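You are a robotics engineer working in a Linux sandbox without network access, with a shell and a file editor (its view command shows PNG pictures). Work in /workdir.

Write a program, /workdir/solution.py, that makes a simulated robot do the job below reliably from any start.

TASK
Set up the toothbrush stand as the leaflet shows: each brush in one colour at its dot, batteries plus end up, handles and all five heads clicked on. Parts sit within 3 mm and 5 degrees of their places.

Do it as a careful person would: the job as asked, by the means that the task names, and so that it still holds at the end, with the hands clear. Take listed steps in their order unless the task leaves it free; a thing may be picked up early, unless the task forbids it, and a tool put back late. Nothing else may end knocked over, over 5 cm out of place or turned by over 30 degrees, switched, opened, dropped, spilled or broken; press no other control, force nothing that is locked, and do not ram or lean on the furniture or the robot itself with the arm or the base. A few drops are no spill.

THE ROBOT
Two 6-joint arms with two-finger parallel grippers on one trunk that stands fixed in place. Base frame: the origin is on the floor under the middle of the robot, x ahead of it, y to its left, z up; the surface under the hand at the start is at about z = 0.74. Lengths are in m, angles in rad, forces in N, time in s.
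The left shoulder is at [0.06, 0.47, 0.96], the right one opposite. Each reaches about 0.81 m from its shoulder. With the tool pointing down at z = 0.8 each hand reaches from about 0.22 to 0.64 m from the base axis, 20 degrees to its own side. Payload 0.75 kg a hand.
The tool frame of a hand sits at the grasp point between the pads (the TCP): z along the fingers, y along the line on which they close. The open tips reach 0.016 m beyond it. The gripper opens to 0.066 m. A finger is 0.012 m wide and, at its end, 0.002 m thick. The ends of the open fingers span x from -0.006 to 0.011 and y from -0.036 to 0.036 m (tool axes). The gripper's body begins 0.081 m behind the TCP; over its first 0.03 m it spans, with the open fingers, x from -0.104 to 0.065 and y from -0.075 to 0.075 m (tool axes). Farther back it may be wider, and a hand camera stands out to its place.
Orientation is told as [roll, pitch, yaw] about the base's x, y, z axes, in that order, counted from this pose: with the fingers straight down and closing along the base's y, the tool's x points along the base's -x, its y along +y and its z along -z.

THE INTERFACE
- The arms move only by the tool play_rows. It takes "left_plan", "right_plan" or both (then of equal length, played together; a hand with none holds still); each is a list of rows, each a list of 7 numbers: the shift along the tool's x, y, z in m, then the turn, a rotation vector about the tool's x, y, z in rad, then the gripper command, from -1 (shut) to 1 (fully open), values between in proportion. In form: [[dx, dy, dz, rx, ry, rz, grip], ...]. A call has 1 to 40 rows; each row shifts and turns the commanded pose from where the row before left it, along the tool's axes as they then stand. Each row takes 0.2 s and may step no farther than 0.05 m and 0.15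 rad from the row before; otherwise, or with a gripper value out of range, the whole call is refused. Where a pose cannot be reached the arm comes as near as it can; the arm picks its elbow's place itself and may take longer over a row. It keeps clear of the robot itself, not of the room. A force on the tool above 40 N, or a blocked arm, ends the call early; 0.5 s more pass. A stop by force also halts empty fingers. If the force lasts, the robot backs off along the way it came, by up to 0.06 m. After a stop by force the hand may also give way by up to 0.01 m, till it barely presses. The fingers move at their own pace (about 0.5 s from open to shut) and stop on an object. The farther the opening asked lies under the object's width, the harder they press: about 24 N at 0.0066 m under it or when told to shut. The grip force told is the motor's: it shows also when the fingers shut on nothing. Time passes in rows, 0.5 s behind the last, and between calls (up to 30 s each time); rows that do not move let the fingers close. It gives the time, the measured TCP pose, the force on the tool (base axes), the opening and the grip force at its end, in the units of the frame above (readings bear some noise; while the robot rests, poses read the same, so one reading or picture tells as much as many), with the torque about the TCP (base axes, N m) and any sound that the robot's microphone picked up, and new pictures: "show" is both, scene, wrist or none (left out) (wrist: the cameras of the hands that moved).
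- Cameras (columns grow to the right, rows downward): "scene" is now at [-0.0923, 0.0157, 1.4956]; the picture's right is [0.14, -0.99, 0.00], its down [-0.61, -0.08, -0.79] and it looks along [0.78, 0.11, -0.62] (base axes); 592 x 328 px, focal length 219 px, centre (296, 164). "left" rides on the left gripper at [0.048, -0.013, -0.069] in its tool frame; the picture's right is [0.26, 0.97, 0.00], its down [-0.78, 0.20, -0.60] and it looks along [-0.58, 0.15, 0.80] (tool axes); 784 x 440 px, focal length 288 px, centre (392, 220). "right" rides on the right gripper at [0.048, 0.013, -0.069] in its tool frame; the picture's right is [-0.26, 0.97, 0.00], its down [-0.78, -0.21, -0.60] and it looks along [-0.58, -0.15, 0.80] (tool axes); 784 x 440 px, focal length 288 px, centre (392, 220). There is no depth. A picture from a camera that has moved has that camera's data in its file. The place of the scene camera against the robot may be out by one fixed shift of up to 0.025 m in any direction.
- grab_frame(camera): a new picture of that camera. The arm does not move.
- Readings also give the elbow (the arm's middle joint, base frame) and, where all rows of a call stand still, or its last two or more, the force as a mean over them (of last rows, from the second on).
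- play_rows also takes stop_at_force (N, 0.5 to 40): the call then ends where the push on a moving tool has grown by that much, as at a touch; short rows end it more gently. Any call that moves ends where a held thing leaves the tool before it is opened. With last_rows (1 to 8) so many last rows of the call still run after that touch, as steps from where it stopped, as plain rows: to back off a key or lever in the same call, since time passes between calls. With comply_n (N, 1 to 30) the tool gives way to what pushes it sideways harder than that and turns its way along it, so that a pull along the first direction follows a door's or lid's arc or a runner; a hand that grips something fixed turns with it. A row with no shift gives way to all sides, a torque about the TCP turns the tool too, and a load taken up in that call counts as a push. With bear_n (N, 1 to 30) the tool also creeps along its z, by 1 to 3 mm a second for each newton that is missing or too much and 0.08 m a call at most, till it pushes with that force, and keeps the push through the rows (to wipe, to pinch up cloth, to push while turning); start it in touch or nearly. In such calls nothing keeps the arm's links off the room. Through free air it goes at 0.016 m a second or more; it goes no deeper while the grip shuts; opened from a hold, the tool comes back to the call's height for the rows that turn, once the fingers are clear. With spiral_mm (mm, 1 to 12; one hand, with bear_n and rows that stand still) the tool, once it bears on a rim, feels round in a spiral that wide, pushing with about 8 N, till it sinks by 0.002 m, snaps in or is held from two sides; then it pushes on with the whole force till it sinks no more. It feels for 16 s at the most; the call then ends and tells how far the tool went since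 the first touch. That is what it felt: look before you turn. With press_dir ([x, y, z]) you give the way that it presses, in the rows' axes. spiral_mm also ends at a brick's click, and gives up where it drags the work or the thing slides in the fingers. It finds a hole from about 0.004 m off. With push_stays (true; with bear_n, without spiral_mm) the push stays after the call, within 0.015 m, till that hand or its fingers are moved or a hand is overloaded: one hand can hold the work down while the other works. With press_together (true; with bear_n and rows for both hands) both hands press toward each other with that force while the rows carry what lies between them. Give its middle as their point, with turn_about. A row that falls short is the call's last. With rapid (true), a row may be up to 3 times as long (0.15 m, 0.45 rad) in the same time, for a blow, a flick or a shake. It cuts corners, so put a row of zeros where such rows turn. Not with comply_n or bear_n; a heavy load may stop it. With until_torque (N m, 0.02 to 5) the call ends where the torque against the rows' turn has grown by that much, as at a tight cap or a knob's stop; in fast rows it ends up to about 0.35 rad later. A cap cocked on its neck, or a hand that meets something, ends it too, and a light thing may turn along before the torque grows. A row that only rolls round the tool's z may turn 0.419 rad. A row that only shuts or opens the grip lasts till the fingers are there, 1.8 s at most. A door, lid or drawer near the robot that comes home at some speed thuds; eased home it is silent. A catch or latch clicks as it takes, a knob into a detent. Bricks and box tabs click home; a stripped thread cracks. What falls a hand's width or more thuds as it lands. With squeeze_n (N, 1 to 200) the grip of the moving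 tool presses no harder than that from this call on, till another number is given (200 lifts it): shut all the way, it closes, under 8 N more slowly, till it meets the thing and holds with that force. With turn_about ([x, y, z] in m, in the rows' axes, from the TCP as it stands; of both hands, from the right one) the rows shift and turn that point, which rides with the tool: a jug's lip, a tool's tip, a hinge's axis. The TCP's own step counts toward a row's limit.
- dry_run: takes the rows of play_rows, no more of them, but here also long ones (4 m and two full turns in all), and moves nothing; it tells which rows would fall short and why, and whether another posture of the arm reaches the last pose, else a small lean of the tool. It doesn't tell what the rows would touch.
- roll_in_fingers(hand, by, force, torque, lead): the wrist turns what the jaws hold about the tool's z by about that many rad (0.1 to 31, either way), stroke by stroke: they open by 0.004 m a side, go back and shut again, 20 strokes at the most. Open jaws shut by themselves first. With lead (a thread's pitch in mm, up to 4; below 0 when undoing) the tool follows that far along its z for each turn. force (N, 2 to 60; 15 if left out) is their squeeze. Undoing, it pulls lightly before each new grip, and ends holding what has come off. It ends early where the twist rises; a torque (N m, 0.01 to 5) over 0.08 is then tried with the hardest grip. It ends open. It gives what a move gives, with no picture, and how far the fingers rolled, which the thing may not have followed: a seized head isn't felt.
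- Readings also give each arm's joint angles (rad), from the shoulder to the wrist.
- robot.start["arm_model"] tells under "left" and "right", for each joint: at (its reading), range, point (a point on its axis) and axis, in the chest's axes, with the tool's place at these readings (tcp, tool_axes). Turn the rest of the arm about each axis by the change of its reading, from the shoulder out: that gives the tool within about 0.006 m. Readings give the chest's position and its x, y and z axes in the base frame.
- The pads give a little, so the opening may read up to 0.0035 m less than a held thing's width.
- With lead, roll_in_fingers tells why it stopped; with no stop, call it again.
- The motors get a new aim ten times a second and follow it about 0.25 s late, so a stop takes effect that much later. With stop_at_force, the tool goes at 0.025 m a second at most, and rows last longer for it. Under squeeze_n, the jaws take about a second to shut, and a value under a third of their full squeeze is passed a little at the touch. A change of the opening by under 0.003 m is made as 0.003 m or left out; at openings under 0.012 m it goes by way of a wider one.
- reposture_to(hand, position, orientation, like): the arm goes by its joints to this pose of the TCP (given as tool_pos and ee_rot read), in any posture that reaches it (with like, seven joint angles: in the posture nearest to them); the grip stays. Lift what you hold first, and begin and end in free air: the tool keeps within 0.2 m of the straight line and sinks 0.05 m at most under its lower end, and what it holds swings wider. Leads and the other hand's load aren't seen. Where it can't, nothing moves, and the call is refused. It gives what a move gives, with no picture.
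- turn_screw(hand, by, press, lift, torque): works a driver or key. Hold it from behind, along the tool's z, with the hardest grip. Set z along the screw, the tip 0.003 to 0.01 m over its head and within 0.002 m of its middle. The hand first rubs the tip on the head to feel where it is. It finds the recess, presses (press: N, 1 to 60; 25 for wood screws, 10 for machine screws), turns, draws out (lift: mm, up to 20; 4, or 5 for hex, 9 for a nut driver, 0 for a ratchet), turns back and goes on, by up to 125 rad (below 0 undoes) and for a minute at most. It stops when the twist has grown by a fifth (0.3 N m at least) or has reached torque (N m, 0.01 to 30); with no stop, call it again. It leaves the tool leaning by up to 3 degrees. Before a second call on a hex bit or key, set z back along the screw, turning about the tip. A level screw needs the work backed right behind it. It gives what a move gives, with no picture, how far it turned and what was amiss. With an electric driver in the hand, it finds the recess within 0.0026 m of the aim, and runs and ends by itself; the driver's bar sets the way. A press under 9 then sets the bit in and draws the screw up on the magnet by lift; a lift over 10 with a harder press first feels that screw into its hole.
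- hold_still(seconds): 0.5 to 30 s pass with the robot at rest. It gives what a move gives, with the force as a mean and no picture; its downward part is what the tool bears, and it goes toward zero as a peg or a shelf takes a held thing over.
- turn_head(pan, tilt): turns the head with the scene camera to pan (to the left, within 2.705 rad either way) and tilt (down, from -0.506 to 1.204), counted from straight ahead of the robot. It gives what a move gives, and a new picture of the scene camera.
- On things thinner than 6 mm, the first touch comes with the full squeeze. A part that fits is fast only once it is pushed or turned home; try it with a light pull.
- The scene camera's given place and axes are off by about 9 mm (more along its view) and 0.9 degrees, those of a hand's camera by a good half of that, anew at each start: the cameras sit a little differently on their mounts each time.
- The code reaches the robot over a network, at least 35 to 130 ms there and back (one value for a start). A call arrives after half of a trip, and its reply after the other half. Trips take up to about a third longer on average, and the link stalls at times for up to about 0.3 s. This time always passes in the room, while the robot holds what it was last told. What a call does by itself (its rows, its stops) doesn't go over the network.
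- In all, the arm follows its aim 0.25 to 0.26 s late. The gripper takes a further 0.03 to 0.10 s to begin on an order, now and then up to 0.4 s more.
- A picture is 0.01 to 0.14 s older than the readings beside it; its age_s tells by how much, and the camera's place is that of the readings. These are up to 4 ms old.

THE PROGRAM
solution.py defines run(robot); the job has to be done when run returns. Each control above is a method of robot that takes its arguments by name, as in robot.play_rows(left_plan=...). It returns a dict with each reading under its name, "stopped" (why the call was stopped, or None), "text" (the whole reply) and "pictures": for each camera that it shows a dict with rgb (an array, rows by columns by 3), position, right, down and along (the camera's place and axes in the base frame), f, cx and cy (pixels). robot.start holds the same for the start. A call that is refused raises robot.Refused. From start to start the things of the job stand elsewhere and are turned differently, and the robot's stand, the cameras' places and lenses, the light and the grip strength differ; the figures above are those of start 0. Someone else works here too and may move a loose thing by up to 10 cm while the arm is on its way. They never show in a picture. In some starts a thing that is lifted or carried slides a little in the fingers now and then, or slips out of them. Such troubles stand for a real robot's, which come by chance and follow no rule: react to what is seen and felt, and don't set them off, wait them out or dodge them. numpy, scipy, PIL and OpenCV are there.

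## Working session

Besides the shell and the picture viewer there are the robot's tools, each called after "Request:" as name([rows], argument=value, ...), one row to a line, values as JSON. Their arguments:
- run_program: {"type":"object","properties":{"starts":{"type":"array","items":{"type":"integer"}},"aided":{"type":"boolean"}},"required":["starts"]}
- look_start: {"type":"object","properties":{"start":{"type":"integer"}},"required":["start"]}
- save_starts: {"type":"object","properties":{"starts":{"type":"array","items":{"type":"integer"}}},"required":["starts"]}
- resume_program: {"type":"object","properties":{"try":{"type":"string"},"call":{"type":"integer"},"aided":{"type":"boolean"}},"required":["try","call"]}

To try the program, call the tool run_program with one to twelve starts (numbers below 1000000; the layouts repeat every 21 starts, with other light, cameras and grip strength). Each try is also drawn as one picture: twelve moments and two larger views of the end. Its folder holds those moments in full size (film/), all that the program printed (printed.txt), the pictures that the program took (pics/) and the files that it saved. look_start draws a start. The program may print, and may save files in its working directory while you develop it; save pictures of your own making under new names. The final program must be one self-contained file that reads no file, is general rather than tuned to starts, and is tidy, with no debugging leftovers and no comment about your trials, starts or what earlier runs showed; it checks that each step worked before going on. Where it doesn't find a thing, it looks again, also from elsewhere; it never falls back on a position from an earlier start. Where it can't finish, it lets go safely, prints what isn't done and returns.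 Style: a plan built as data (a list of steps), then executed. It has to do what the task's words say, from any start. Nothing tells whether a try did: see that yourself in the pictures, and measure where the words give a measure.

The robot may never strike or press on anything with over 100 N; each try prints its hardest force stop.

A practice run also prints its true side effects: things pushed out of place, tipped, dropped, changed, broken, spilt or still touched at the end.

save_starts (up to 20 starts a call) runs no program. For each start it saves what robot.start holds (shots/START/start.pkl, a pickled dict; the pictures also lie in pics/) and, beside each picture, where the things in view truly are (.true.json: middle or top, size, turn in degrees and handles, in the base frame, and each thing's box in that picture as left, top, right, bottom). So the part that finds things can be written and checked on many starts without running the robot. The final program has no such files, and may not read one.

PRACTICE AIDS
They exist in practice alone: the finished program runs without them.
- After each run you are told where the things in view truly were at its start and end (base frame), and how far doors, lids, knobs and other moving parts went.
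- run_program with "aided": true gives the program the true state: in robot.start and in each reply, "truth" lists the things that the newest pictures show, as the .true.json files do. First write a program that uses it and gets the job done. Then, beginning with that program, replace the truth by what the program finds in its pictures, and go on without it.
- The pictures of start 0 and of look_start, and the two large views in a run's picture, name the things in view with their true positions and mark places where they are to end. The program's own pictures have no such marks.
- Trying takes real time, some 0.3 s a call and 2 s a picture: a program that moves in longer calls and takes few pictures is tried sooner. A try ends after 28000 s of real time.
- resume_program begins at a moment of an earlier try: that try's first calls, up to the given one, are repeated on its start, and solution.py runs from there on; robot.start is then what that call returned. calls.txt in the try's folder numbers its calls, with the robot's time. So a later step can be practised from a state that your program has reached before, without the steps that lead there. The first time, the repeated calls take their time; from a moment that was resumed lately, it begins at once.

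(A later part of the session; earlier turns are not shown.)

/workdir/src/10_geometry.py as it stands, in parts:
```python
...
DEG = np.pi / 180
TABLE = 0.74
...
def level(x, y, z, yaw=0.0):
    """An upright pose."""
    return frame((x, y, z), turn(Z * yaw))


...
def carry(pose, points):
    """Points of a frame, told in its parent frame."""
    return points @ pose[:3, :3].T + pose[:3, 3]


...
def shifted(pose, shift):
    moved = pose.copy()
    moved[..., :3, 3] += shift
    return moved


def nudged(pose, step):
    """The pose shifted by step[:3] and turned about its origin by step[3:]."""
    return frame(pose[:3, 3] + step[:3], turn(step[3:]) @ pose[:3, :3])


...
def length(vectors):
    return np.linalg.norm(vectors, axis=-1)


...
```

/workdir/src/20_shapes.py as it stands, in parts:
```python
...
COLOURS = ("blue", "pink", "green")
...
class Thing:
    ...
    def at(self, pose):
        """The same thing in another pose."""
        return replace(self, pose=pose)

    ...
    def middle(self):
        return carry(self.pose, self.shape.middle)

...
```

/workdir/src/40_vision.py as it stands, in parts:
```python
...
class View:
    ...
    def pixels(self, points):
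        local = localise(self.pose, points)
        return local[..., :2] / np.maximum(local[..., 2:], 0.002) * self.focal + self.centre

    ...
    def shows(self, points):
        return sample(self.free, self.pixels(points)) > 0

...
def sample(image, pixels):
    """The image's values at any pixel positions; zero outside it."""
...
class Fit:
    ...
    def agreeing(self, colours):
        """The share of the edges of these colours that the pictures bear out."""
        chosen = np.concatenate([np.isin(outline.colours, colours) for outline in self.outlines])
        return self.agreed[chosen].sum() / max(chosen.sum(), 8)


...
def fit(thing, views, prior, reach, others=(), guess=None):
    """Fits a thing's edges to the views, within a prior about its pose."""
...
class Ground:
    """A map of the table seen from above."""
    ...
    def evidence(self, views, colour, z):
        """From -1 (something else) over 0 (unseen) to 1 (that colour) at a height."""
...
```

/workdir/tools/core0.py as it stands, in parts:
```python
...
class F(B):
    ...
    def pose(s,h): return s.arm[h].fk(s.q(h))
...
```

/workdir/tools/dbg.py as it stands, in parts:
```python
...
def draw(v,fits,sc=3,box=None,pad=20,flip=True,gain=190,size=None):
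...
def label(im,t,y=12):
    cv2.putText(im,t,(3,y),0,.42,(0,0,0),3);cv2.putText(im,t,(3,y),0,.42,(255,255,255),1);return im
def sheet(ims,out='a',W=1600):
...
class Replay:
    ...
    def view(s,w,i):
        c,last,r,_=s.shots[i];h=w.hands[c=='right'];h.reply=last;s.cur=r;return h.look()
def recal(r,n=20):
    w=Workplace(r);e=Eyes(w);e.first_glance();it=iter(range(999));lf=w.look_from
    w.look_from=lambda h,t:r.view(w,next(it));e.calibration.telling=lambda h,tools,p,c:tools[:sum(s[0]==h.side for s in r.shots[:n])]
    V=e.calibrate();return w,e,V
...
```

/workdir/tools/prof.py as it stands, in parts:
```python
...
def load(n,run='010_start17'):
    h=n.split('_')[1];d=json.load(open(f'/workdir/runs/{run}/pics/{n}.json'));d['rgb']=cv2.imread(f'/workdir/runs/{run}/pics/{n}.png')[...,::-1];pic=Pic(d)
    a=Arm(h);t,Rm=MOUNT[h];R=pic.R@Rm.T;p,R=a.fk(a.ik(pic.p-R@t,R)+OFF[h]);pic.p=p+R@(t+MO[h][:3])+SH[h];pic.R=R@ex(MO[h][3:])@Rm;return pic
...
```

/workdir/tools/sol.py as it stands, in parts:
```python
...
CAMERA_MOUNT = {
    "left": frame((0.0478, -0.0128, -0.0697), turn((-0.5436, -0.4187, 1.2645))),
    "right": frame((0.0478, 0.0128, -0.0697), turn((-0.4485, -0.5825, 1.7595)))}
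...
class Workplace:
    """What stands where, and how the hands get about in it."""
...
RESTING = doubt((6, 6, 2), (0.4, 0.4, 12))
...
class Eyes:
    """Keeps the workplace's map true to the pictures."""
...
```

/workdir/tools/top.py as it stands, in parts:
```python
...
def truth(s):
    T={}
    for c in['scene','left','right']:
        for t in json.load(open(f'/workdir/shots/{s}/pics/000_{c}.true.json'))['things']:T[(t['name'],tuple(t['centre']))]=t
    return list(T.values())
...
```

```bash
cd /workdir/src; cat 65_eyes.py; cat ../tools/dbg.py ../tools/t9.py ../tools/x_log.py ../tools/x2.py ../build.py
```

```text
# ---------------------------------------------------------- finding things

HANDLE_HOLES = [level(x * MM, 58 * MM, 6 * MM) for x in (-56, 0, 56)]
HEAD_PEGS = [level(x * MM, 30 * MM, 12 * MM) for x in (-80, -40, 0, 40, 80)]
RING_POSTS = [level(x * MM, -25 * MM, 20 * MM) for x in (-56, 0, 56)]
ROUND = ("case", "battery", "ring", "cup")
RESTING = doubt((6, 6, 2), (0.4, 0.4, 12))
# Height of the patch of colour by which a part is first noticed.
PATCH_HEIGHT = {"battery": 42 * MM, "handle": 16 * MM, "tube": 68 * MM, "head": 30 * MM}


def resting_poses(part, fallen):
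    """Poses about the origin in which a part can rest: upright, or else fallen over."""
    if not fallen:
        yaws = [0] if part.kind in ROUND else range(0, 360 if part.kind != "hood" else 180, 30)
        return [level(0, 0, 0, yaw * DEG) for yaw in yaws]
    rolls = {"hood": (0, 90), "head": (90, 180, 270), "handle": (0, 90, 180, 270)}
    poses, skin = [], part.shape.skin - part.shape.middle
    for roll in rolls.get(part.kind, (0,)):
        leans = [turn(X * pitch * DEG) @ turn(Z * roll * DEG) for pitch in range(80, 101)]
        lean = max(leans, key=lambda rotation: (skin @ rotation[2]).min())
        poses += [frame(rotation=turn(Z * yaw * DEG) @ lean) for yaw in range(0, 360, 20)]
    poses.append(frame(rotation=turn(X * np.pi)))
    return [shifted(pose, -Z * (part.shape.skin @ pose[2, :3]).min()) for pose in poses]


class Eyes:
    """Keeps the workplace's map true to the pictures."""

    def __init__(self, place):
        self.place = place
        self.calibration = Calibration(place.hands)

    def first_glance(self):
        """Places stand and leaflet roughly, from the head's camera."""
        place = self.place
        picture = place.robot.turn_head(pan=0.0, tilt=0.8)["pictures"]["scene"]
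        axes = np.array([picture["right"], picture["down"], picture["along"]]).T
        view = View(picture, frame(picture["position"], Rotation.from_matrix(axes).as_matrix()),
                    np.ones(3) * WHITE)
        self.find_leaflet([view])
        ground = Ground((0.1, 0.9), (-0.55, 0.6), 0.008)
        white = ground.evidence([view], "white", TABLE + 0.02)
        _, x, y, yaw = ground.best_place([(white, slab_pattern(STAND, 0.035))],
                                         np.arange(0, 180, 4) * DEG, 0.24)
        place.stand.pose = level(x, y, TABLE, yaw)

    def find_leaflet(self, views):
        def foot_line(points):
            across, back = np.abs(points[..., 0]), points[..., 1]
            return ((across < 0.21) * (np.abs(back - 0.07) < 0.07) * 1.0
                    - (across < 0.21) * (np.abs(back + 0.02) < 0.02) * 2.0
                    - (np.abs(across - 0.27) < 0.04) * (np.abs(back) < 0.03))

        ground = Ground((0.45, 1.15), (-0.7, 0.8), 0.008)
        _, x, y, yaw = ground.best_place([(ground.evidence(views, "white", TABLE), foot_line)],
                                         np.arange(-135, -44, 3) * DEG, 0.32)
        self.place.leaflet.pose = level(x, y, TABLE, yaw)

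    def spot_stand(self, view, shift, swing, flips=(0,)):
        """Fits the stand in a view, within about a shift and a swing of where it was."""
        stand, top = self.place.stand, TABLE + STAND_TOP * MM
        ground = Ground(*(stand.pose[:2, 3:] + np.array([-1, 1]) * (shift + 0.22)), 0.004)
        layers = [(ground.evidence([view], "white", top), slab_pattern(STAND))] * 3
        layers += [(np.maximum(ground.evidence([view], colour, top), 0),
                    spot_pattern(SOCKET_X[colour] * MM, -29 * MM, 6 * MM)) for colour in COLOURS]
        yaws = yaw_of(stand.pose) + np.arange(-swing, swing + DEG, 3 * DEG)
        fits = []
        for flip in flips:
            _, x, y, yaw = ground.best_place(layers, yaws + flip, 0.22)
            fits += [fit(stand.at(level(x, y, TABLE, yaw)), [view], doubt(20, 4), reach,
                         self.place.things(stand)) for reach in (12, 24)]
        fits = [found for found in fits if found.match > 0.6 and found.agreeing(COLOURS) > 0.6]
        return max(fits, key=lambda found: found.match, default=None)

    @staticmethod
    def balance(view, pose):
        """Takes the stand's top for the camera's white."""
        points = carry(pose, np.array([(x, y, STAND_TOP) for x in range(-180, 181, 6)
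                                       for y in (-38, 38)]) * MM)
        pixels = view.pixels(points[view.shows(points)])
        rgb = sample(view.raw, pixels).astype(float)
        rgb = rgb[(rgb.max(1) < 250) & (sample(view.map("white"), pixels) > 0.5)]
        if len(rgb) > 15:
            tint = np.median(rgb / rgb.mean(1, keepdims=True), axis=0)
            view.hand.white += 0.3 * (tint * np.percentile(rgb.mean(1), 75) - view.hand.white)

    def calibrate(self):
        """Looks at the stand from many postures of both arms; gives the views."""
        place, calibration, views = self.place, self.calibration, []
        for hand in place.hands:
            tools = place.viewpoints(hand, place.stand.middle, (0.23, 0.28, 0.33))
            tools = list(calibration.telling(hand, tools, place.stand.middle, 10))
            while tools:
                nearest = np.abs(hand.arm.joints(np.array(tools)) - hand.joints).max(1).argmin()
                views.append(place.look_from(hand, tools.pop(nearest)))
                found = self.spot_stand(views[-1], 0.05, 12 * DEG, (0, np.pi))
                if found:
                    if not calibration.places:
                        calibration.new_place(found.pose)
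                    calibration.add(views[-1], found)
                    self.balance(views[-1], found.pose)
                    place.stand.pose = calibration.place
            calibration.note_fingers(hand, [view for view in views if view.hand is hand])
        if len(calibration.sightings) < 6:
            raise Trouble("the stand was not found")
        for reach in (14, 7, 4):
            calibration.solve()
            place.stand.pose, calibration.sightings = calibration.place, []
            views = [view.hand.view(view.picture, view.reading, view.opening) for view in views]
            for view in views:
                found = fit(place.stand, [view], doubt(reach / 2, reach / 12), reach)
                if found.match > 0.6:
                    calibration.note(view, found)
        calibration.solve()
        place.stand.pose = calibration.place
        return [view.hand.view(view.picture, view.reading, view.opening) for view in views]

    def views_of(self, thing, views, count=3):
        """The views that show a thing best."""
        others = self.place.things(thing)
        near = [view for view in views if view.shows(thing.middle[None])[0]]
        near.sort(key=lambda view: length(view.eye - thing.middle))
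        return sorted(near[:2 * count], key=lambda view: length(view.eye - thing.middle)
                      / (0.05 + Outline(view, thing, others).share))[:count]

    def find_board(self, board, seats, kind, turns, views):
        """Finds a board, and which way round it lies by the coloured parts in its seats."""
        place = self.place
        ground = Ground((0.1, 0.95), (-0.8, 0.85), 0.005)
        wood = ground.evidence(views, "wood", TABLE + board.shape.height)
        for other in place.things(board):
            wood[other.distance(np.dstack([ground.xy, TABLE + 0.01 + 0 * wood])) < 0] = -1
        _, x, y, yaw = ground.best_place([(wood, slab_pattern(board.shape))],
                                         np.arange(0, 180, 3) * DEG, 0.16)
        parts, best = [part for part in place.parts if part.kind == kind and not part.seated], (0,)
        for extra in np.arange(turns) * 2 * np.pi / turns:
            trial = board.at(level(x, y, TABLE, yaw + extra))
            near = sorted(views, key=lambda view: -Outline(view, trial).share
                          / length(view.eye - trial.middle))[:3]
            found = fit(trial, near, doubt((8, 8, 1), (0.2, 0.2, 4)), 10, place.things(board))
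            trial.pose, seated = found.pose, {}
            for part in parts:
                fits = [self.confirm(part.at(trial.pose @ seat), views, [trial]) for seat in seats]
                fits = [each for each in fits if each and each.agreeing([part.colour]) > 0.45]
                if fits:
                    seated[part] = max(fits, key=lambda each: each.agreeing([part.colour])).pose
            if found.match > 0.4 and len(seated) + found.match > best[0]:
                best = (len(seated) + found.match, trial.pose, seated)
        if best[0] > 1:
            board.pose = best[1]
            for part, pose in best[2].items():
                part.pose = pose

    def confirm(self, thing, views, more=(), prior=RESTING, reach=7):
        near = self.views_of(thing, views)
        return fit(thing, near, prior, reach, [*self.place.things(), *more]) if near else None

    def patches(self, view, colour):
        """Centres and areas of patches of a colour that no known thing accounts for."""
        known = np.zeros_like(view.free)
        for thing in self.place.things():
            if any(colour in loft.colours for loft in thing.shape.lofts) or thing.kind == "leaflet":
                for loft in thing.shape.lofts:
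                    if colour in loft.colours or thing.kind == "leaflet":
                        view.hull(carry(thing.pose @ loft.place, loft.rings.reshape(-1, 3)), known)
        mask = (view.map(colour) > 0.5) & (view.free > 0) & (cv2.dilate(known, disc(3)) == 0)
        mask = cv2.morphologyEx(mask.astype(np.uint8), cv2.MORPH_OPEN, disc(1))
        _, _, stats, centres = cv2.connectedComponentsWithStats(
            cv2.morphologyEx(mask, cv2.MORPH_CLOSE, disc(2)))
        return [(centre, area) for centre, area in zip(centres[1:], stats[1:, 4]) if area > 14]

    def ground_under(self, point):
        """Height of the table, or of the board or stand, at a point."""
        for thing in self.place.things():
            if thing.kind in ("board", "stand") and thing.distance(np.r_[point[:2], TABLE + MM]) < 0:
                return TABLE + thing.shape.height
        return TABLE

    def guesses(self, part, view, centre, area, fallen):
        """The part in each resting pose that puts its patch of colour on a pixel."""
        patch = Z * PATCH_HEIGHT.get(part.kind, part.shape.middle[2])
        for pose in resting_poses(part, fallen):
            spot = carry(pose, patch)
            floor = self.ground_under(view.on_plane(centre, TABLE + 0.015 + spot[2]))
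            point = view.on_plane(centre, floor + spot[2])
            size = area * (length(point - view.eye) / view.focal) ** 2
            reach = min(length((point - hand.arm.shoulder)[:2]) for hand in self.place.hands)
            if (reach > 0.85 or point[0] < 0.12 or length(point - view.eye) > 0.55
                    or not 0.012 < size / part.shape.radius ** 2 < 9):
                return
            yield part.at(shifted(pose, point - spot))

    def find_part(self, part, views, fallen):
        """Looks for a part among the unexplained patches of its colour."""
        place, best, tried = self.place, None, []
        things = place.things()
        prior = doubt((8, 8, 2), (3, 3, 15)) if fallen else RESTING
        for view in views:
            for centre, area in self.patches(view, part.colour):
                guesses = list(self.guesses(part, view, centre, area, fallen))
                if not guesses or sum(length(guesses[0].middle - point) < 0.02 for point in tried) > 1:
                    continue
                tried.append(guesses[0].middle)
                fits = [fit(guess, [view], prior, 8, things) for guess in guesses]
                for rough in sorted(fits, key=lambda found: -found.match)[:3]:
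                    found = rough.match > 0.45 and self.confirm(part.at(rough.pose), views, (), prior, 5)
                    if (found and found.count > 20 and found.match > (best.match if best else 0.55)
                            and found.agreeing([part.colour]) > 0.5
                            and all(thing.distance(part.at(found.pose).middle) > 0 for thing in things)):
                        best = found
        if best:
            part.pose = best.pose

    def missing(self):
        held = [hand.load for hand in self.place.hands]
        return [part for part in self.place.parts if part.pose is None and part not in held]

    def interpret(self, views):
        """Finds what it can of the things whose places are not known."""
        place = self.place
        if place.handle_board.pose is None:
            self.find_board(place.handle_board, HANDLE_HOLES, "handle", 4, views)
        if place.peg_board.pose is None:
            self.find_board(place.peg_board, RING_POSTS, "ring", 2, views)
            if place.peg_board.pose is not None:
                heads = [part for part in self.missing() if part.kind == "head"]
                for head, peg in zip(heads, HEAD_PEGS):
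                    head.pose = place.peg_board.pose @ peg
        for fallen in (False, True):
            for part in self.missing():
                self.find_part(part, views, fallen)

    def survey(self, views, around=None):
        """Looks over the table, more closely each round, till every thing is found."""
        place, views = self.place, list(views)
        grid = Ground((0.27, 0.82), (-0.66, 0.76), 0.03).xy.reshape(-1, 2)
        cells = np.c_[grid, np.full(len(grid), TABLE + 0.03)]
        cells = cells[np.min([length(grid - hand.arm.shoulder[:2]) for hand in place.hands], 0) < 0.8]
        if around is not None:
            cells = cells[length(cells[:, :2] - around[:2]) < 0.16]
        spots = cells[np.all(np.round(cells[:, :2] / 0.03) % (4 if around is None else 2) == 0, 1)]

        def seen(view, limit):
            return (view.shows(cells) & (length(cells - view.eye) < limit)
                    & ~hidden(cells, view.eye, place.things()))

        for limit, times in ((0.42, 1), (0.36, 2), (0.30, 3)):
            options = []
            for hand in place.hands:
                probe = copy.copy(hand.open_view)
                for spot in spots:
                    for tool in place.viewpoints(hand, spot, [limit - 0.1], swings=(-50, 0, 50)):
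                        probe.pose = tool @ hand.mount
                        options.append((hand, tool, seen(probe, limit)))
            count = sum(seen(view, limit).astype(int) for view in views) + np.zeros(len(cells))
            chosen = []
            while options:
                gains = [(shown & (count < times)).sum() for _, _, shown in options]
                if max(gains) < 4:
                    break
                chosen.append(options.pop(int(np.argmax(gains))))
                count += chosen[-1][2]
            for hand, tool, _ in sorted(chosen, key=lambda o: (o[0].parked, o[0].side, o[1][1, 3])):
                views.append(place.look_from(hand, tool))
            if around is None:
                self.find_leaflet(views)
            self.interpret(views[::-1])
            if not self.missing():
                return True
        return False

from sol import *
import json,pickle,time,glob
np.set_printoptions(precision=2,suppress=True,linewidth=190)
MOUNT0={'left':frame([0.0478,-0.0128,-0.0697],turn([-0.5436,-0.4187,1.2645])),'right':frame([0.0478,0.0128,-0.0697],turn([-0.4485,-0.5825,1.7595]))}
OFF={'left':np.array([13.93,7.22,1.53,-25.42,14.93,33.08])*1e-3,'right':np.array([30.83,-3.47,-2.36,-75.26,-20.06,29.41])*1e-3}
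MO={'left':np.array([-2.41,-5.92,4.3,7.03,-4.31,1.94])*1e-3,'right':np.array([-0.03,-0.71,1.73,-1.4,-1.3,1.19])*1e-3}
SH={'left':np.array([2.08,-.99,2.4])*1e-3,'right':np.array([-.14,0,-4.87])*1e-3}
def told(d): return frame(d['position'],Rotation.from_matrix(np.array([d['right'],d['down'],d['along']]).T).as_matrix())
def load17(n,run='010_start17'):
    h=n.split('_')[1];d=json.load(open(f'/workdir/runs/{run}/pics/{n}.json'));d['rgb']=cv2.imread(f'/workdir/runs/{run}/pics/{n}.png')[...,::-1]
    a=Arm(h);T=shifted(a.tool(a.joints(told(d)@invert(MOUNT0[h]))+OFF[h]),SH[h]);v=View(d,T@nudged(MOUNT0[h],MO[h]),np.ones(3)*195);v.hide_fingers(T,.066);v.tool=T;return v
def draw(v,fits,sc=3,box=None,pad=20,flip=True,gain=190,size=None):
    im=np.clip(v.rgb[...,::-1]*gain*1.2,0,255).astype('u1');im[v.free==0]=im[v.free==0]//2+np.array([50,0,50],'u1')
    if not isinstance(fits,list):fits=[fits]
    O=[(f,o) for f in fits for o in f.outlines if o.view is v]
    if box is None:
        u=np.vstack([v.pixels(carry(f.pose,o.points)) for f,o in O]+[np.zeros((0,2))])
        box=(0,0,im.shape[1],im.shape[0]) if not len(u) else (*np.maximum(u.min(0)-pad,0).astype(int),*np.minimum(u.max(0)+pad,im.shape[1::-1]).astype(int))
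    x0,y0,x1,y1=box
    if size:sc=min(size[0]/(x1-x0),size[1]/(y1-y0))
    im=cv2.resize(im[y0:y1,x0:x1],None,fx=sc,fy=sc,interpolation=cv2.INTER_CUBIC)
    P=lambda u:tuple(np.round((u-[x0,y0]+.5)*sc-.5).astype(int))
    for f,o in O:
        u=v.pixels(carry(f.pose,o.points));e=o.misfit(f.pose)[0]
        for a,b,w,r in zip(u,o.found,o.weight,e):
            if w>.3:cv2.line(im,P(a),P(b),(0,255,255))
            cv2.circle(im,P(a),1,(0,255,0) if w>.3 and abs(r)<1.3 else (0,0,255),-1)
    return im[::-1,::-1].copy() if flip else im
def label(im,t,y=12):
    cv2.putText(im,t,(3,y),0,.42,(0,0,0),3);cv2.putText(im,t,(3,y),0,.42,(255,255,255),1);return im
def sheet(ims,out='a',W=1600):
    rows=[[]]
    for i in ims:
        if sum(j.shape[1] for j in rows[-1])+i.shape[1]>W and rows[-1]:rows.append([])
        rows[-1].append(i)
    R=[]
    for r in rows:
        H=max(i.shape[0] for i in r);R.append(np.hstack([cv2.copyMakeBorder(i,0,H-i.shape[0],0,0,0) for i in r]))
    W=max(r.shape[1] for r in R);cv2.imwrite(f'/workdir/view/{out}.png',np.vstack([cv2.copyMakeBorder(r,0,0,0,W-r.shape[1],0) for r in R]))
class Replay:
    def __init__(s,run):
        s.start,s.calls,s.extra=pickle.load(open(glob.glob(f'/workdir/runs/{run}/log.pkl')[0],'rb'));s.shots=[];last=s.start;s.truth={}
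        for i,(n,k,r) in enumerate(s.calls):
            if n=='grab_frame':s.shots.append((k['camera'],last,r,i))
            else:last=r
        for r in[s.start]+[c[2] for c in s.calls]:
            for t in r.get('truth') or []:s.truth[(t['name'],tuple(t['centre']))]=t
    def grab_frame(s,camera):return s.cur
    def turn_head(s,**k):return [c[2] for c in s.calls if c[0]=='turn_head'][0]
    def view(s,w,i):
        c,last,r,_=s.shots[i];h=w.hands[c=='right'];h.reply=last;s.cur=r;return h.look()
def recal(r,n=20):
    w=Workplace(r);e=Eyes(w);e.first_glance();it=iter(range(999));lf=w.look_from
    w.look_from=lambda h,t:r.view(w,next(it));e.calibration.telling=lambda h,tools,p,c:tools[:sum(s[0]==h.side for s in r.shots[:n])]
    V=e.calibrate();return w,e,V
def report(w,r,first=True):
    out=[];T=list(r.truth.values());st=[t for t in T if 'stand' in t['name']][0];off=w.stand.pose[:2,3]-st['centre'][:2]
    for p in w.parts:
        if p.pose is None:out.append('MISSING '+p.name);continue
        c=[t for t in T if (p.kind in t['name'] and (p.colour not in COLOURS or p.colour in t['name']) and 'board' not in t['name'] and (p.kind!='battery' or t['name']=='battery'))]
        if not c:continue
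        t=min(c,key=lambda t:length(p.middle-t['centre']));d=(p.middle-t['centre']-np.r_[off,0])*1e3;dy=0 if p.kind in ROUND else wrap(yaw_of(p.pose)/DEG-t['yaw'],180 if p.kind=='hood' else 360)
        if (length(d)>7 or abs(dy)>5 or p.upright!=(t['tilt']<10)) and not(p.kind=='head' and len(c)<5 and length(d)>30):out.append(f"{p.name} {d.round()} yaw{dy:.0f} up{p.upright}")
    return out
from dbg import *
import sys
for run in['013_start8','013_start19','013_start14','013_start3']:
    t0=time.time();r=Replay(run);w,e,V=recal(r,24);t1=time.time();V+=[r.view(w,i) for i in range(24,len(r.shots))];l=w.leaflet.pose;e.find_leaflet(V);e.interpret(V[::-1])
    print(run,round(t1-t0),round(time.time()-t1),l[:2,3],w.leaflet.pose[:2,3],report(w,r))
import pickle as _pk, time as _tm
class Recorder:
    def __init__(s,robot):
        s._r=robot;s.start=robot.start;s.Refused=robot.Refused;s.calls=[]
    def __getattr__(s,name):
        def call(**k):
            r=getattr(s._r,name)(**k);s.calls.append((name,k,r));return r
        return call
    def save(s,extra=None): _pk.dump((s.start,s.calls,extra),open('log.pkl','wb'))
def run(robot):
    robot=Recorder(robot);w=Workplace(robot);e=Eyes(w);np.set_printoptions(precision=2,suppress=True,linewidth=190)
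    try:
        for h in w.hands:w.park(h,True)
        e.first_glance();views=e.calibrate();t0=_tm.time()
        ok=e.survey(views)
        print(ok,len(e.calibration.sightings),max(e.calibration.misses).round(),[p.name for p in e.missing()],sum(c[0]=='grab_frame' for c in robot.calls),round(_tm.time()-t0))
    finally:robot.save([(t.name,t.pose) for t in w.things()])
import glob,sys
txt=''.join(open(f).read() for f in sorted(glob.glob('/workdir/src/[0-9]*.py')))
import re
txt=re.sub(r'\n{4,}','\n\n\n',txt).rstrip()+'\n'
open('/workdir/tools/sol.py','w').write(txt)
for f in sys.argv[1:]: txt+='\n\n'+open(f).read()
open('/workdir/solution.py','w').write(txt)
print(txt.count('\n'),'lines')
```

```bash
cd /workdir/tools; cat > t10.py <<'E'
from dbg import *
import sys
for run in['013_start8','013_start19','013_start14','013_start3']:
    r=Replay(run);w,e,V=recal(r,24);V+=[r.view(w,i) for i in range(24,len(r.shots))]
    print(run,[h.white.round() for h in w.hands],len(V))
    if run=='013_start8':
        sheet([label(cv2.resize(v.raw[::-1,::-1,::-1],None,fx=.5,fy=.5,interpolation=cv2.INTER_AREA),f'{i}') for i,v in enumerate(V) if i>=24])
    for t in r.truth.values():
        if run=='013_start8':print(t['name'],np.round(t['centre'],3),t.get('yaw'))
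    break
E
timeout 200 python t10.py
```

```text
013_start8 [array([219., 229., 227.]), array([241., 233., 222.])] 42
toothbrush stand [0.49 0.06 0.76] -3.0
blue battery case [0.57 0.57 0.76] 96.0
battery [0.33 0.2  0.77] 51.0
blue marker ring [ 0.45 -0.31  0.76] 125.0
pink battery case [0.68 0.35 0.76] -120.0
battery [0.37 0.52 0.77] -153.0
pink marker ring [ 0.39 -0.22  0.76] 125.0
green battery case [0.7  0.26 0.76] -179.0
battery [0.69 0.41 0.77] -116.0
green marker ring [ 0.42 -0.27  0.76] 125.0
dust hood [ 0.63 -0.28  0.78] -121.0
rinsing cup [ 0.41 -0.08  0.78] -2.0
toothpaste tube [ 0.6  -0.07  0.8 ] 19.0
blue brush handle [0.6  0.32 0.8 ] -75.0
pink brush handle [0.57 0.43 0.8 ] -75.0
green brush handle [0.58 0.37 0.8 ] -75.0
brush head [ 0.42 -0.17  0.79] -55.0
brush head [ 0.44 -0.2   0.79] -55.0
brush head [ 0.47 -0.23  0.79] -55.0
```

View /workdir/view/a.png

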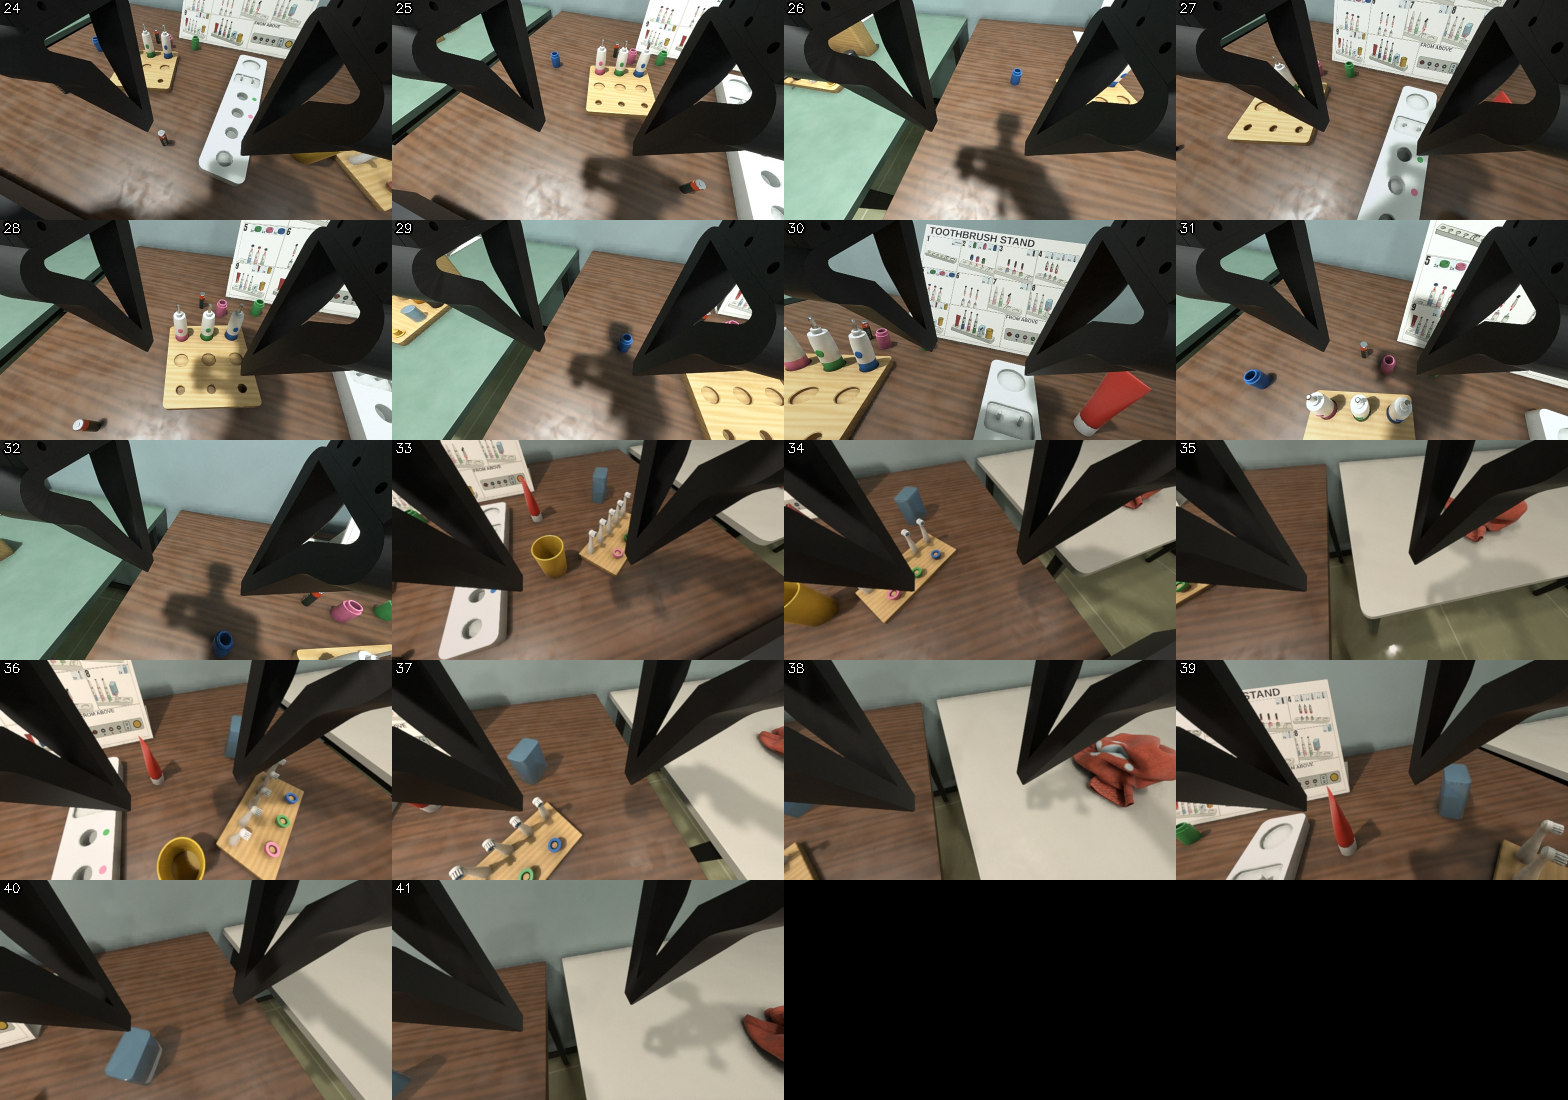

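```bash
cd /workdir/tools; cat >> dbg.py <<'E'
def cached(run,n=24):
    import os
    f=f'/tmp/cal_{run}.pkl';r=Replay(run)
    if not os.path.exists(f):
        w,e,V=recal(r,n);pickle.dump((e.calibration.errors,e.calibration.places,[h.white for h in w.hands],w.leaflet.pose),open(f,'wb'))
    er,pl,wh,lf=pickle.load(open(f,'rb'));w=Workplace(r);e=Eyes(w);e.calibration.errors=er;e.calibration.places=pl;w.stand.pose=e.calibration.place;w.leaflet.pose=lf
    for h,x,a in zip(w.hands,er,wh):h.offsets=x[:6].copy();h.mount=nudged(CAMERA_MOUNT[h.side],x[6:]);h.white=a
    return r,w,e,[r.view(w,i) for i in range(len(r.shots))]
def hsb(rgb):
    red,green,blue=np.moveaxis(rgb,-1,0);total=red+green+blue+0.08
    warm,yellow=(red-(green+blue)/2)/total,0.866*(green-blue)/total
    return np.stack([(np.degrees(np.arctan2(yellow,warm))+80)%360-80,np.hypot(warm,yellow),rgb.max(-1)],-1)
def truething(w,t):
    n=t['name'];k=[p for p in w.parts if p.kind in n and (p.colour not in COLOURS or p.colour in n) and (p.kind!='battery' or n=='battery')]
    if not k or 'board' in n:return None
    p=k[0];R=level(0,0,0,t['yaw']*DEG);return p.at(shifted(R,np.array(t['centre'])-carry(R,p.shape.middle)))
E
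cat > t10.py <<'E'
from dbg import *
ims=[]
for run in['013_start8','013_start19','013_start14','013_start3']:
    r,w,e,V=cached(run);T=list(r.truth.values());print(run,[h.white.round() for h in w.hands],sorted(set(t['name'] for t in T if 'board' in t['name'])))
    st=[t for t in T if 'stand' in t['name']][0];off=np.r_[w.stand.pose[:2,3]-st['centre'][:2],0]
    H=[truething(w,t) for t in T if 'handle' in t['name']];c=np.mean([h.pose[:3,3] for h in H],0);c[2]=.758
    P={'wood':[c+[.02*np.cos(a),.02*np.sin(a),0] for a in range(6)]}
    for t in T:
        if t['name']=='dust hood':P['hood']=[np.array(t['centre'])+[0,0,z] for z in(-.02,0,.02)]
        if 'cup' in t['name']:P['cup']=[np.array(t['centre'])+[0,0,z] for z in(-.02,0,.02)]
        if 'tube' in t['name']:P['tube']=[np.array(t['centre'])+[0,0,z] for z in(-.02,0,.02)]
    for k,p in P.items():
      for h in w.hands:
        p2=np.array(p)+off;a=[hsb(sample(v.rgb,v.pixels(p2))[v.shows(p2)]) for v in V if v.hand is h];a=np.vstack(a)
        if len(a):print(' ',k,h.side,len(a),*np.percentile(a,[25,50,75],axis=0).T)
E
timeout 400 python t10.py
```

```text
013_start8 [array([219., 229., 227.]), array([241., 233., 222.])] []
  wood left 76 [35.86 36.63 37.98] [0.13 0.15 0.15] [0.57 0.84 0.97]
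  wood right 52 [36.83 38.51 69.31] [0.1  0.14 0.15] [0.45 0.6  0.84]
  hood left 15 [  4.22 201.66 204.44] [0.11 0.12 0.37] [0.48 0.52 0.77]
  hood right 28 [200.96 202.68 203.56] [0.1  0.11 0.11] [0.4  0.47 0.51]
  cup left 13 [44.2  44.84 45.34] [0.27 0.28 0.29] [0.67 0.71 0.77]
  cup right 21 [41.84 42.51 43.57] [0.3  0.32 0.34] [0.37 0.49 0.56]
  tube left 27 [3.8  3.97 4.12] [0.39 0.39 0.41] [0.59 0.73 0.77]
  tube right 42 [4.6  5.09 5.8 ] [0.4  0.43 0.46] [0.43 0.57 0.66]
013_start19 [array([226., 228., 212.]), array([222., 214., 201.])] []
  wood left 66 [33.77 35.08 36.66] [0.13 0.15 0.16] [0.58 0.76 0.82]
  wood right 47 [27.27 33.3  36.73] [0.05 0.15 0.17] [0.81 0.91 0.97]
  hood left 15 [204.47 205.19 206.95] [0.12 0.13 0.16] [0.36 0.42 0.44]
  hood right 9 [202.82 203.49 204.11] [0.06 0.08 0.08] [0.44 0.68 0.73]
  cup left 13 [41.99 42.42 42.89] [0.31 0.32 0.33] [0.4  0.43 0.48]
  cup right 11 [37.87 40.22 41.1 ] [0.35 0.39 0.41] [0.3  0.38 0.57]
  tube left 19 [4.44 5.38 6.02] [0.45 0.47 0.47] [0.41 0.44 0.51]
  tube right 20 [4.76 4.98 5.41] [0.37 0.39 0.45] [0.6  0.64 0.66]
013_start14 [array([225., 230., 221.]), array([239., 230., 210.])] ['peg board']
  wood left 67 [34.57 35.18 35.74] [0.15 0.16 0.17] [0.49 0.73 0.8 ]
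  wood right 52 [33.64 35.31 49.58] [0.06 0.15 0.19] [0.43 0.68 0.84]
  hood left 15 [203.61 205.53 206.04] [0.09 0.11 0.11] [0.41 0.43 0.44]
  hood right 25 [202.81 203.36 205.67] [0.07 0.08 0.1 ] [0.41 0.47 0.53]
  cup left 18 [41.57 41.87 42.1 ] [0.32 0.32 0.32] [0.41 0.5  0.52]
  cup right 25 [41.57 41.67 42.1 ] [0.33 0.33 0.34] [0.46 0.51 0.57]
  tube left 15 [4.37 4.57 4.97] [0.45 0.46 0.47] [0.51 0.59 0.61]
  tube right 19 [4.99 5.19 5.43] [0.46 0.47 0.48] [0.46 0.49 0.5 ]
013_start3 [array([211., 223., 218.]), array([227., 234., 237.])] []
  wood left 31 [32.8  34.29 34.94] [0.1  0.14 0.15] [0.65 0.9  1.03]
  wood right 34 [31.71 34.77 52.21] [0.04 0.12 0.15] [0.54 0.77 0.86]
  hood left 25 [  3.63 205.77 207.45] [0.1  0.12 0.23] [0.57 0.61 0.74]
  hood right 30 [206.76 207.53 208.12] [0.1  0.11 0.12] [0.42 0.46 0.49]
  cup left 7 [42.18 42.62 42.95] [0.3  0.3  0.31] [0.55 0.57 0.65]
  cup right 16 [41.24 42.18 43.01] [0.3  0.31 0.32] [0.4  0.53 0.59]
  tube left 20 [3.37 3.83 4.12] [0.37 0.38 0.41] [0.7  0.71 0.76]
  tube right 38 [4.   4.37 4.67] [0.39 0.43 0.44] [0.52 0.58 0.62]
```

```bash
cd /workdir/tools; cat > t10.py <<'E'
from dbg import *
ims=[]
for run in['013_start8','013_start19','013_start14','013_start3']:
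    r,w,e,V=cached(run);T=list(r.truth.values())
    g=Ground((0.1,0.95),(-0.8,0.85),0.004);wood=g.evidence(V,'wood',TABLE+.016)
    im=cv2.cvtColor(((wood[::-1,::-1]+1)*127).astype('u1'),cv2.COLOR_GRAY2BGR);ims.append(im)
    st=[t for t in T if 'stand' in t['name']][0];off=np.r_[w.stand.pose[:2,3]-st['centre'][:2],0]
    th=[x for x in (truething(w,t) for t in T) if x];print(run)
    for x in th:x.pose=shifted(x.pose,off)
    for x in th:
        if x.kind in('head','ring','case','cup'):continue
        near=sorted([v for v in V if v.shows(x.middle[None])[0]],key=lambda v:length(v.eye-x.middle))[:5]
        F=[fit(x,[v],RESTING,10,th) for v in near]
        print(' ',x.name.ljust(13),' '.join(f'{length(v.eye-x.middle):.2f}:{f.match:.2f}/{f.agreeing([x.colour]):.2f}/{f.count}/{length(f.pose[:3,3]-x.pose[:3,3])*1e3:.0f}' for f,v in zip(F,near)))
        if run in('013_start19','013_start8') and x.kind in('hood','handle','tube'):ims+=[label(draw(v,f,size=(200,260)),x.name) for v,f in zip(near[:3],F)]
sheet(ims)
E
timeout 400 python t10.py
```

```text
013_start8
  battery       0.29:0.72/0.78/45/2 0.30:0.70/0.69/43/2 0.30:0.75/0.61/45/2 0.30:0.54/0.50/43/2 0.31:0.81/0.75/43/2
  battery       0.31:0.38/0.56/43/2 0.68:0.52/0.27/19/1 0.71:0.40/0.21/19/2 0.73:0.50/0.28/19/2 0.75:0.59/0.50/17/3
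  battery       0.30:0.47/0.38/43/1 0.40:0.58/0.50/33/2 0.44:0.65/0.67/26/2 0.45:0.70/0.59/23/3 0.49:0.79/0.70/24/2
  hood          0.27:0.53/0.53/90/5 0.32:0.56/0.56/77/5 0.35:0.66/0.66/75/5 0.39:0.98/0.98/33/4 0.45:0.52/0.52/50/5
  tube          0.18:0.63/0.63/89/4 0.22:0.93/0.97/88/5 0.24:0.63/0.58/112/2 0.25:0.70/0.73/70/2 0.26:0.72/0.67/101/2
  blue handle   0.24:0.56/0.37/121/1 0.26:0.68/0.33/64/1 0.31:0.66/0.52/90/2 0.32:0.70/0.54/86/3 0.33:0.64/0.45/80/3
  pink handle   0.24:0.51/0.31/114/2 0.30:0.72/0.55/93/1 0.39:0.57/0.41/32/3 0.41:0.42/0.30/43/3 0.41:0.67/0.54/66/2
  green handle  0.23:0.58/0.31/123/2 0.30:0.72/0.53/94/1 0.35:0.63/0.46/78/5 0.37:0.61/0.43/64/3 0.40:0.59/0.41/69/4
013_start19
  battery       0.28:0.51/0.41/46/2 0.30:0.68/0.62/43/2 0.30:0.69/0.69/43/2 0.31:0.74/0.79/28/1 0.32:0.86/0.82/28/1
  battery       0.25:0.68/0.68/53/3 0.29:0.71/0.62/44/2 0.30:0.50/0.48/43/3 0.30:0.72/0.71/43/5 0.33:0.80/0.71/35/3
  battery       0.31:0.58/0.47/45/4 0.32:0.65/0.62/43/3 0.38:0.72/0.57/35/3 0.47:0.32/0.05/8/5 0.48:0.00/0.00/3/0
  hood          0.27:0.51/0.51/95/6 0.33:0.55/0.55/80/4 0.42:0.49/0.49/63/2 0.61:1.00/1.00/36/5 0.62:0.93/0.93/26/4
  tube          0.18:0.42/0.43/89/3 0.23:0.69/0.67/105/2 0.25:0.91/1.00/104/4 0.27:0.86/0.86/47/5 0.27:0.86/0.87/54/8
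  blue handle   0.24:0.58/0.24/120/4 0.26:0.89/0.12/22/2 0.30:0.67/0.51/90/5 0.30:0.64/0.52/86/4 0.34:0.64/0.54/76/4
  pink handle   0.26:0.63/0.53/102/7 0.27:0.62/0.51/104/5 0.32:0.63/0.46/88/5 0.43:0.53/0.47/17/3 0.45:0.65/0.51/60/6
  green handle  0.24:0.63/0.53/114/4 0.30:0.64/0.50/52/5 0.31:0.72/0.60/88/5 0.39:0.70/0.56/60/4 0.40:0.59/0.55/30/2
013_start14
  battery       0.25:0.60/0.61/31/2 0.27:0.72/0.62/46/2 0.29:0.69/0.71/46/2 0.30:0.50/0.54/43/1 0.31:0.84/0.75/43/2
  battery       0.24:0.74/0.73/52/3 0.26:0.61/0.72/31/1 0.26:0.66/0.66/49/1 0.27:0.24/0.26/46/1 0.28:0.64/0.70/48/2
  battery       0.21:0.58/0.56/35/2 0.23:0.64/0.70/56/2 0.25:0.71/0.59/53/1 0.28:0.51/0.63/45/2 0.29:0.70/0.67/46/2
  hood          0.28:0.55/0.55/75/8 0.28:0.42/0.42/84/4 0.30:0.59/0.59/85/6 0.33:0.74/0.74/80/5 0.37:0.55/0.55/63/6
  tube          0.26:0.80/0.98/85/1 0.28:0.93/0.99/93/4 0.32:0.89/0.97/80/2 0.33:0.86/0.92/81/2 0.33:0.90/1.00/64/5
  blue handle   0.24:0.55/0.43/111/1 0.26:0.64/0.50/105/4 0.29:0.72/0.58/92/3 0.30:0.52/0.45/57/3 0.35:0.69/0.51/78/5
  pink handle   0.23:0.61/0.35/120/1 0.30:0.77/0.59/89/4 0.37:0.63/0.44/74/5 0.40:0.64/0.42/68/5 0.41:0.46/0.46/36/3
  green handle  0.23:0.54/0.12/123/1 0.29:0.73/0.56/94/4 0.33:0.64/0.53/86/4 0.36:0.53/0.54/49/2 0.37:0.69/0.51/77/5
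013_start3
  battery       0.30:0.60/0.56/43/3 0.35:0.78/0.71/38/5 0.37:0.58/0.52/33/4 0.39:0.84/0.74/35/3 0.39:0.74/0.63/35/3
  battery       0.46:0.60/0.50/30/4 0.47:0.80/0.62/25/5 0.50:0.93/0.38/15/8 0.51:0.88/0.73/22/5 0.51:0.81/0.80/27/4
  battery       0.27:0.69/0.78/30/2 0.33:0.60/0.51/38/2 0.33:0.74/0.53/38/2 0.34:0.69/0.64/38/2 0.35:0.80/0.68/36/2
  hood          0.33:0.87/0.87/80/6 0.45:0.89/0.89/58/6 0.49:0.94/0.94/18/4 0.49:0.75/0.75/46/6 0.55:0.90/0.90/48/7
  tube          0.24:0.88/0.99/104/2 0.24:0.99/1.00/67/3 0.30:0.98/0.99/87/2 0.31:0.92/0.96/84/2 0.31:0.80/0.93/83/3
  blue handle   0.21:0.61/0.00/61/2 0.27:0.66/0.50/71/3 0.29:0.64/0.49/94/6 0.37:0.65/0.51/77/3 0.38:0.68/0.48/39/6
  pink handle   0.26:0.70/0.68/107/5 0.34:0.55/0.52/47/4 0.36:0.71/0.51/76/5 0.42:0.55/0.32/66/3 0.52:0.67/0.48/37/4
  green handle  0.24:0.57/0.72/75/5 0.27:0.55/0.56/88/5 0.30:0.54/0.53/53/4 0.39:0.65/0.50/71/3 0.48:0.73/0.59/56/5
```

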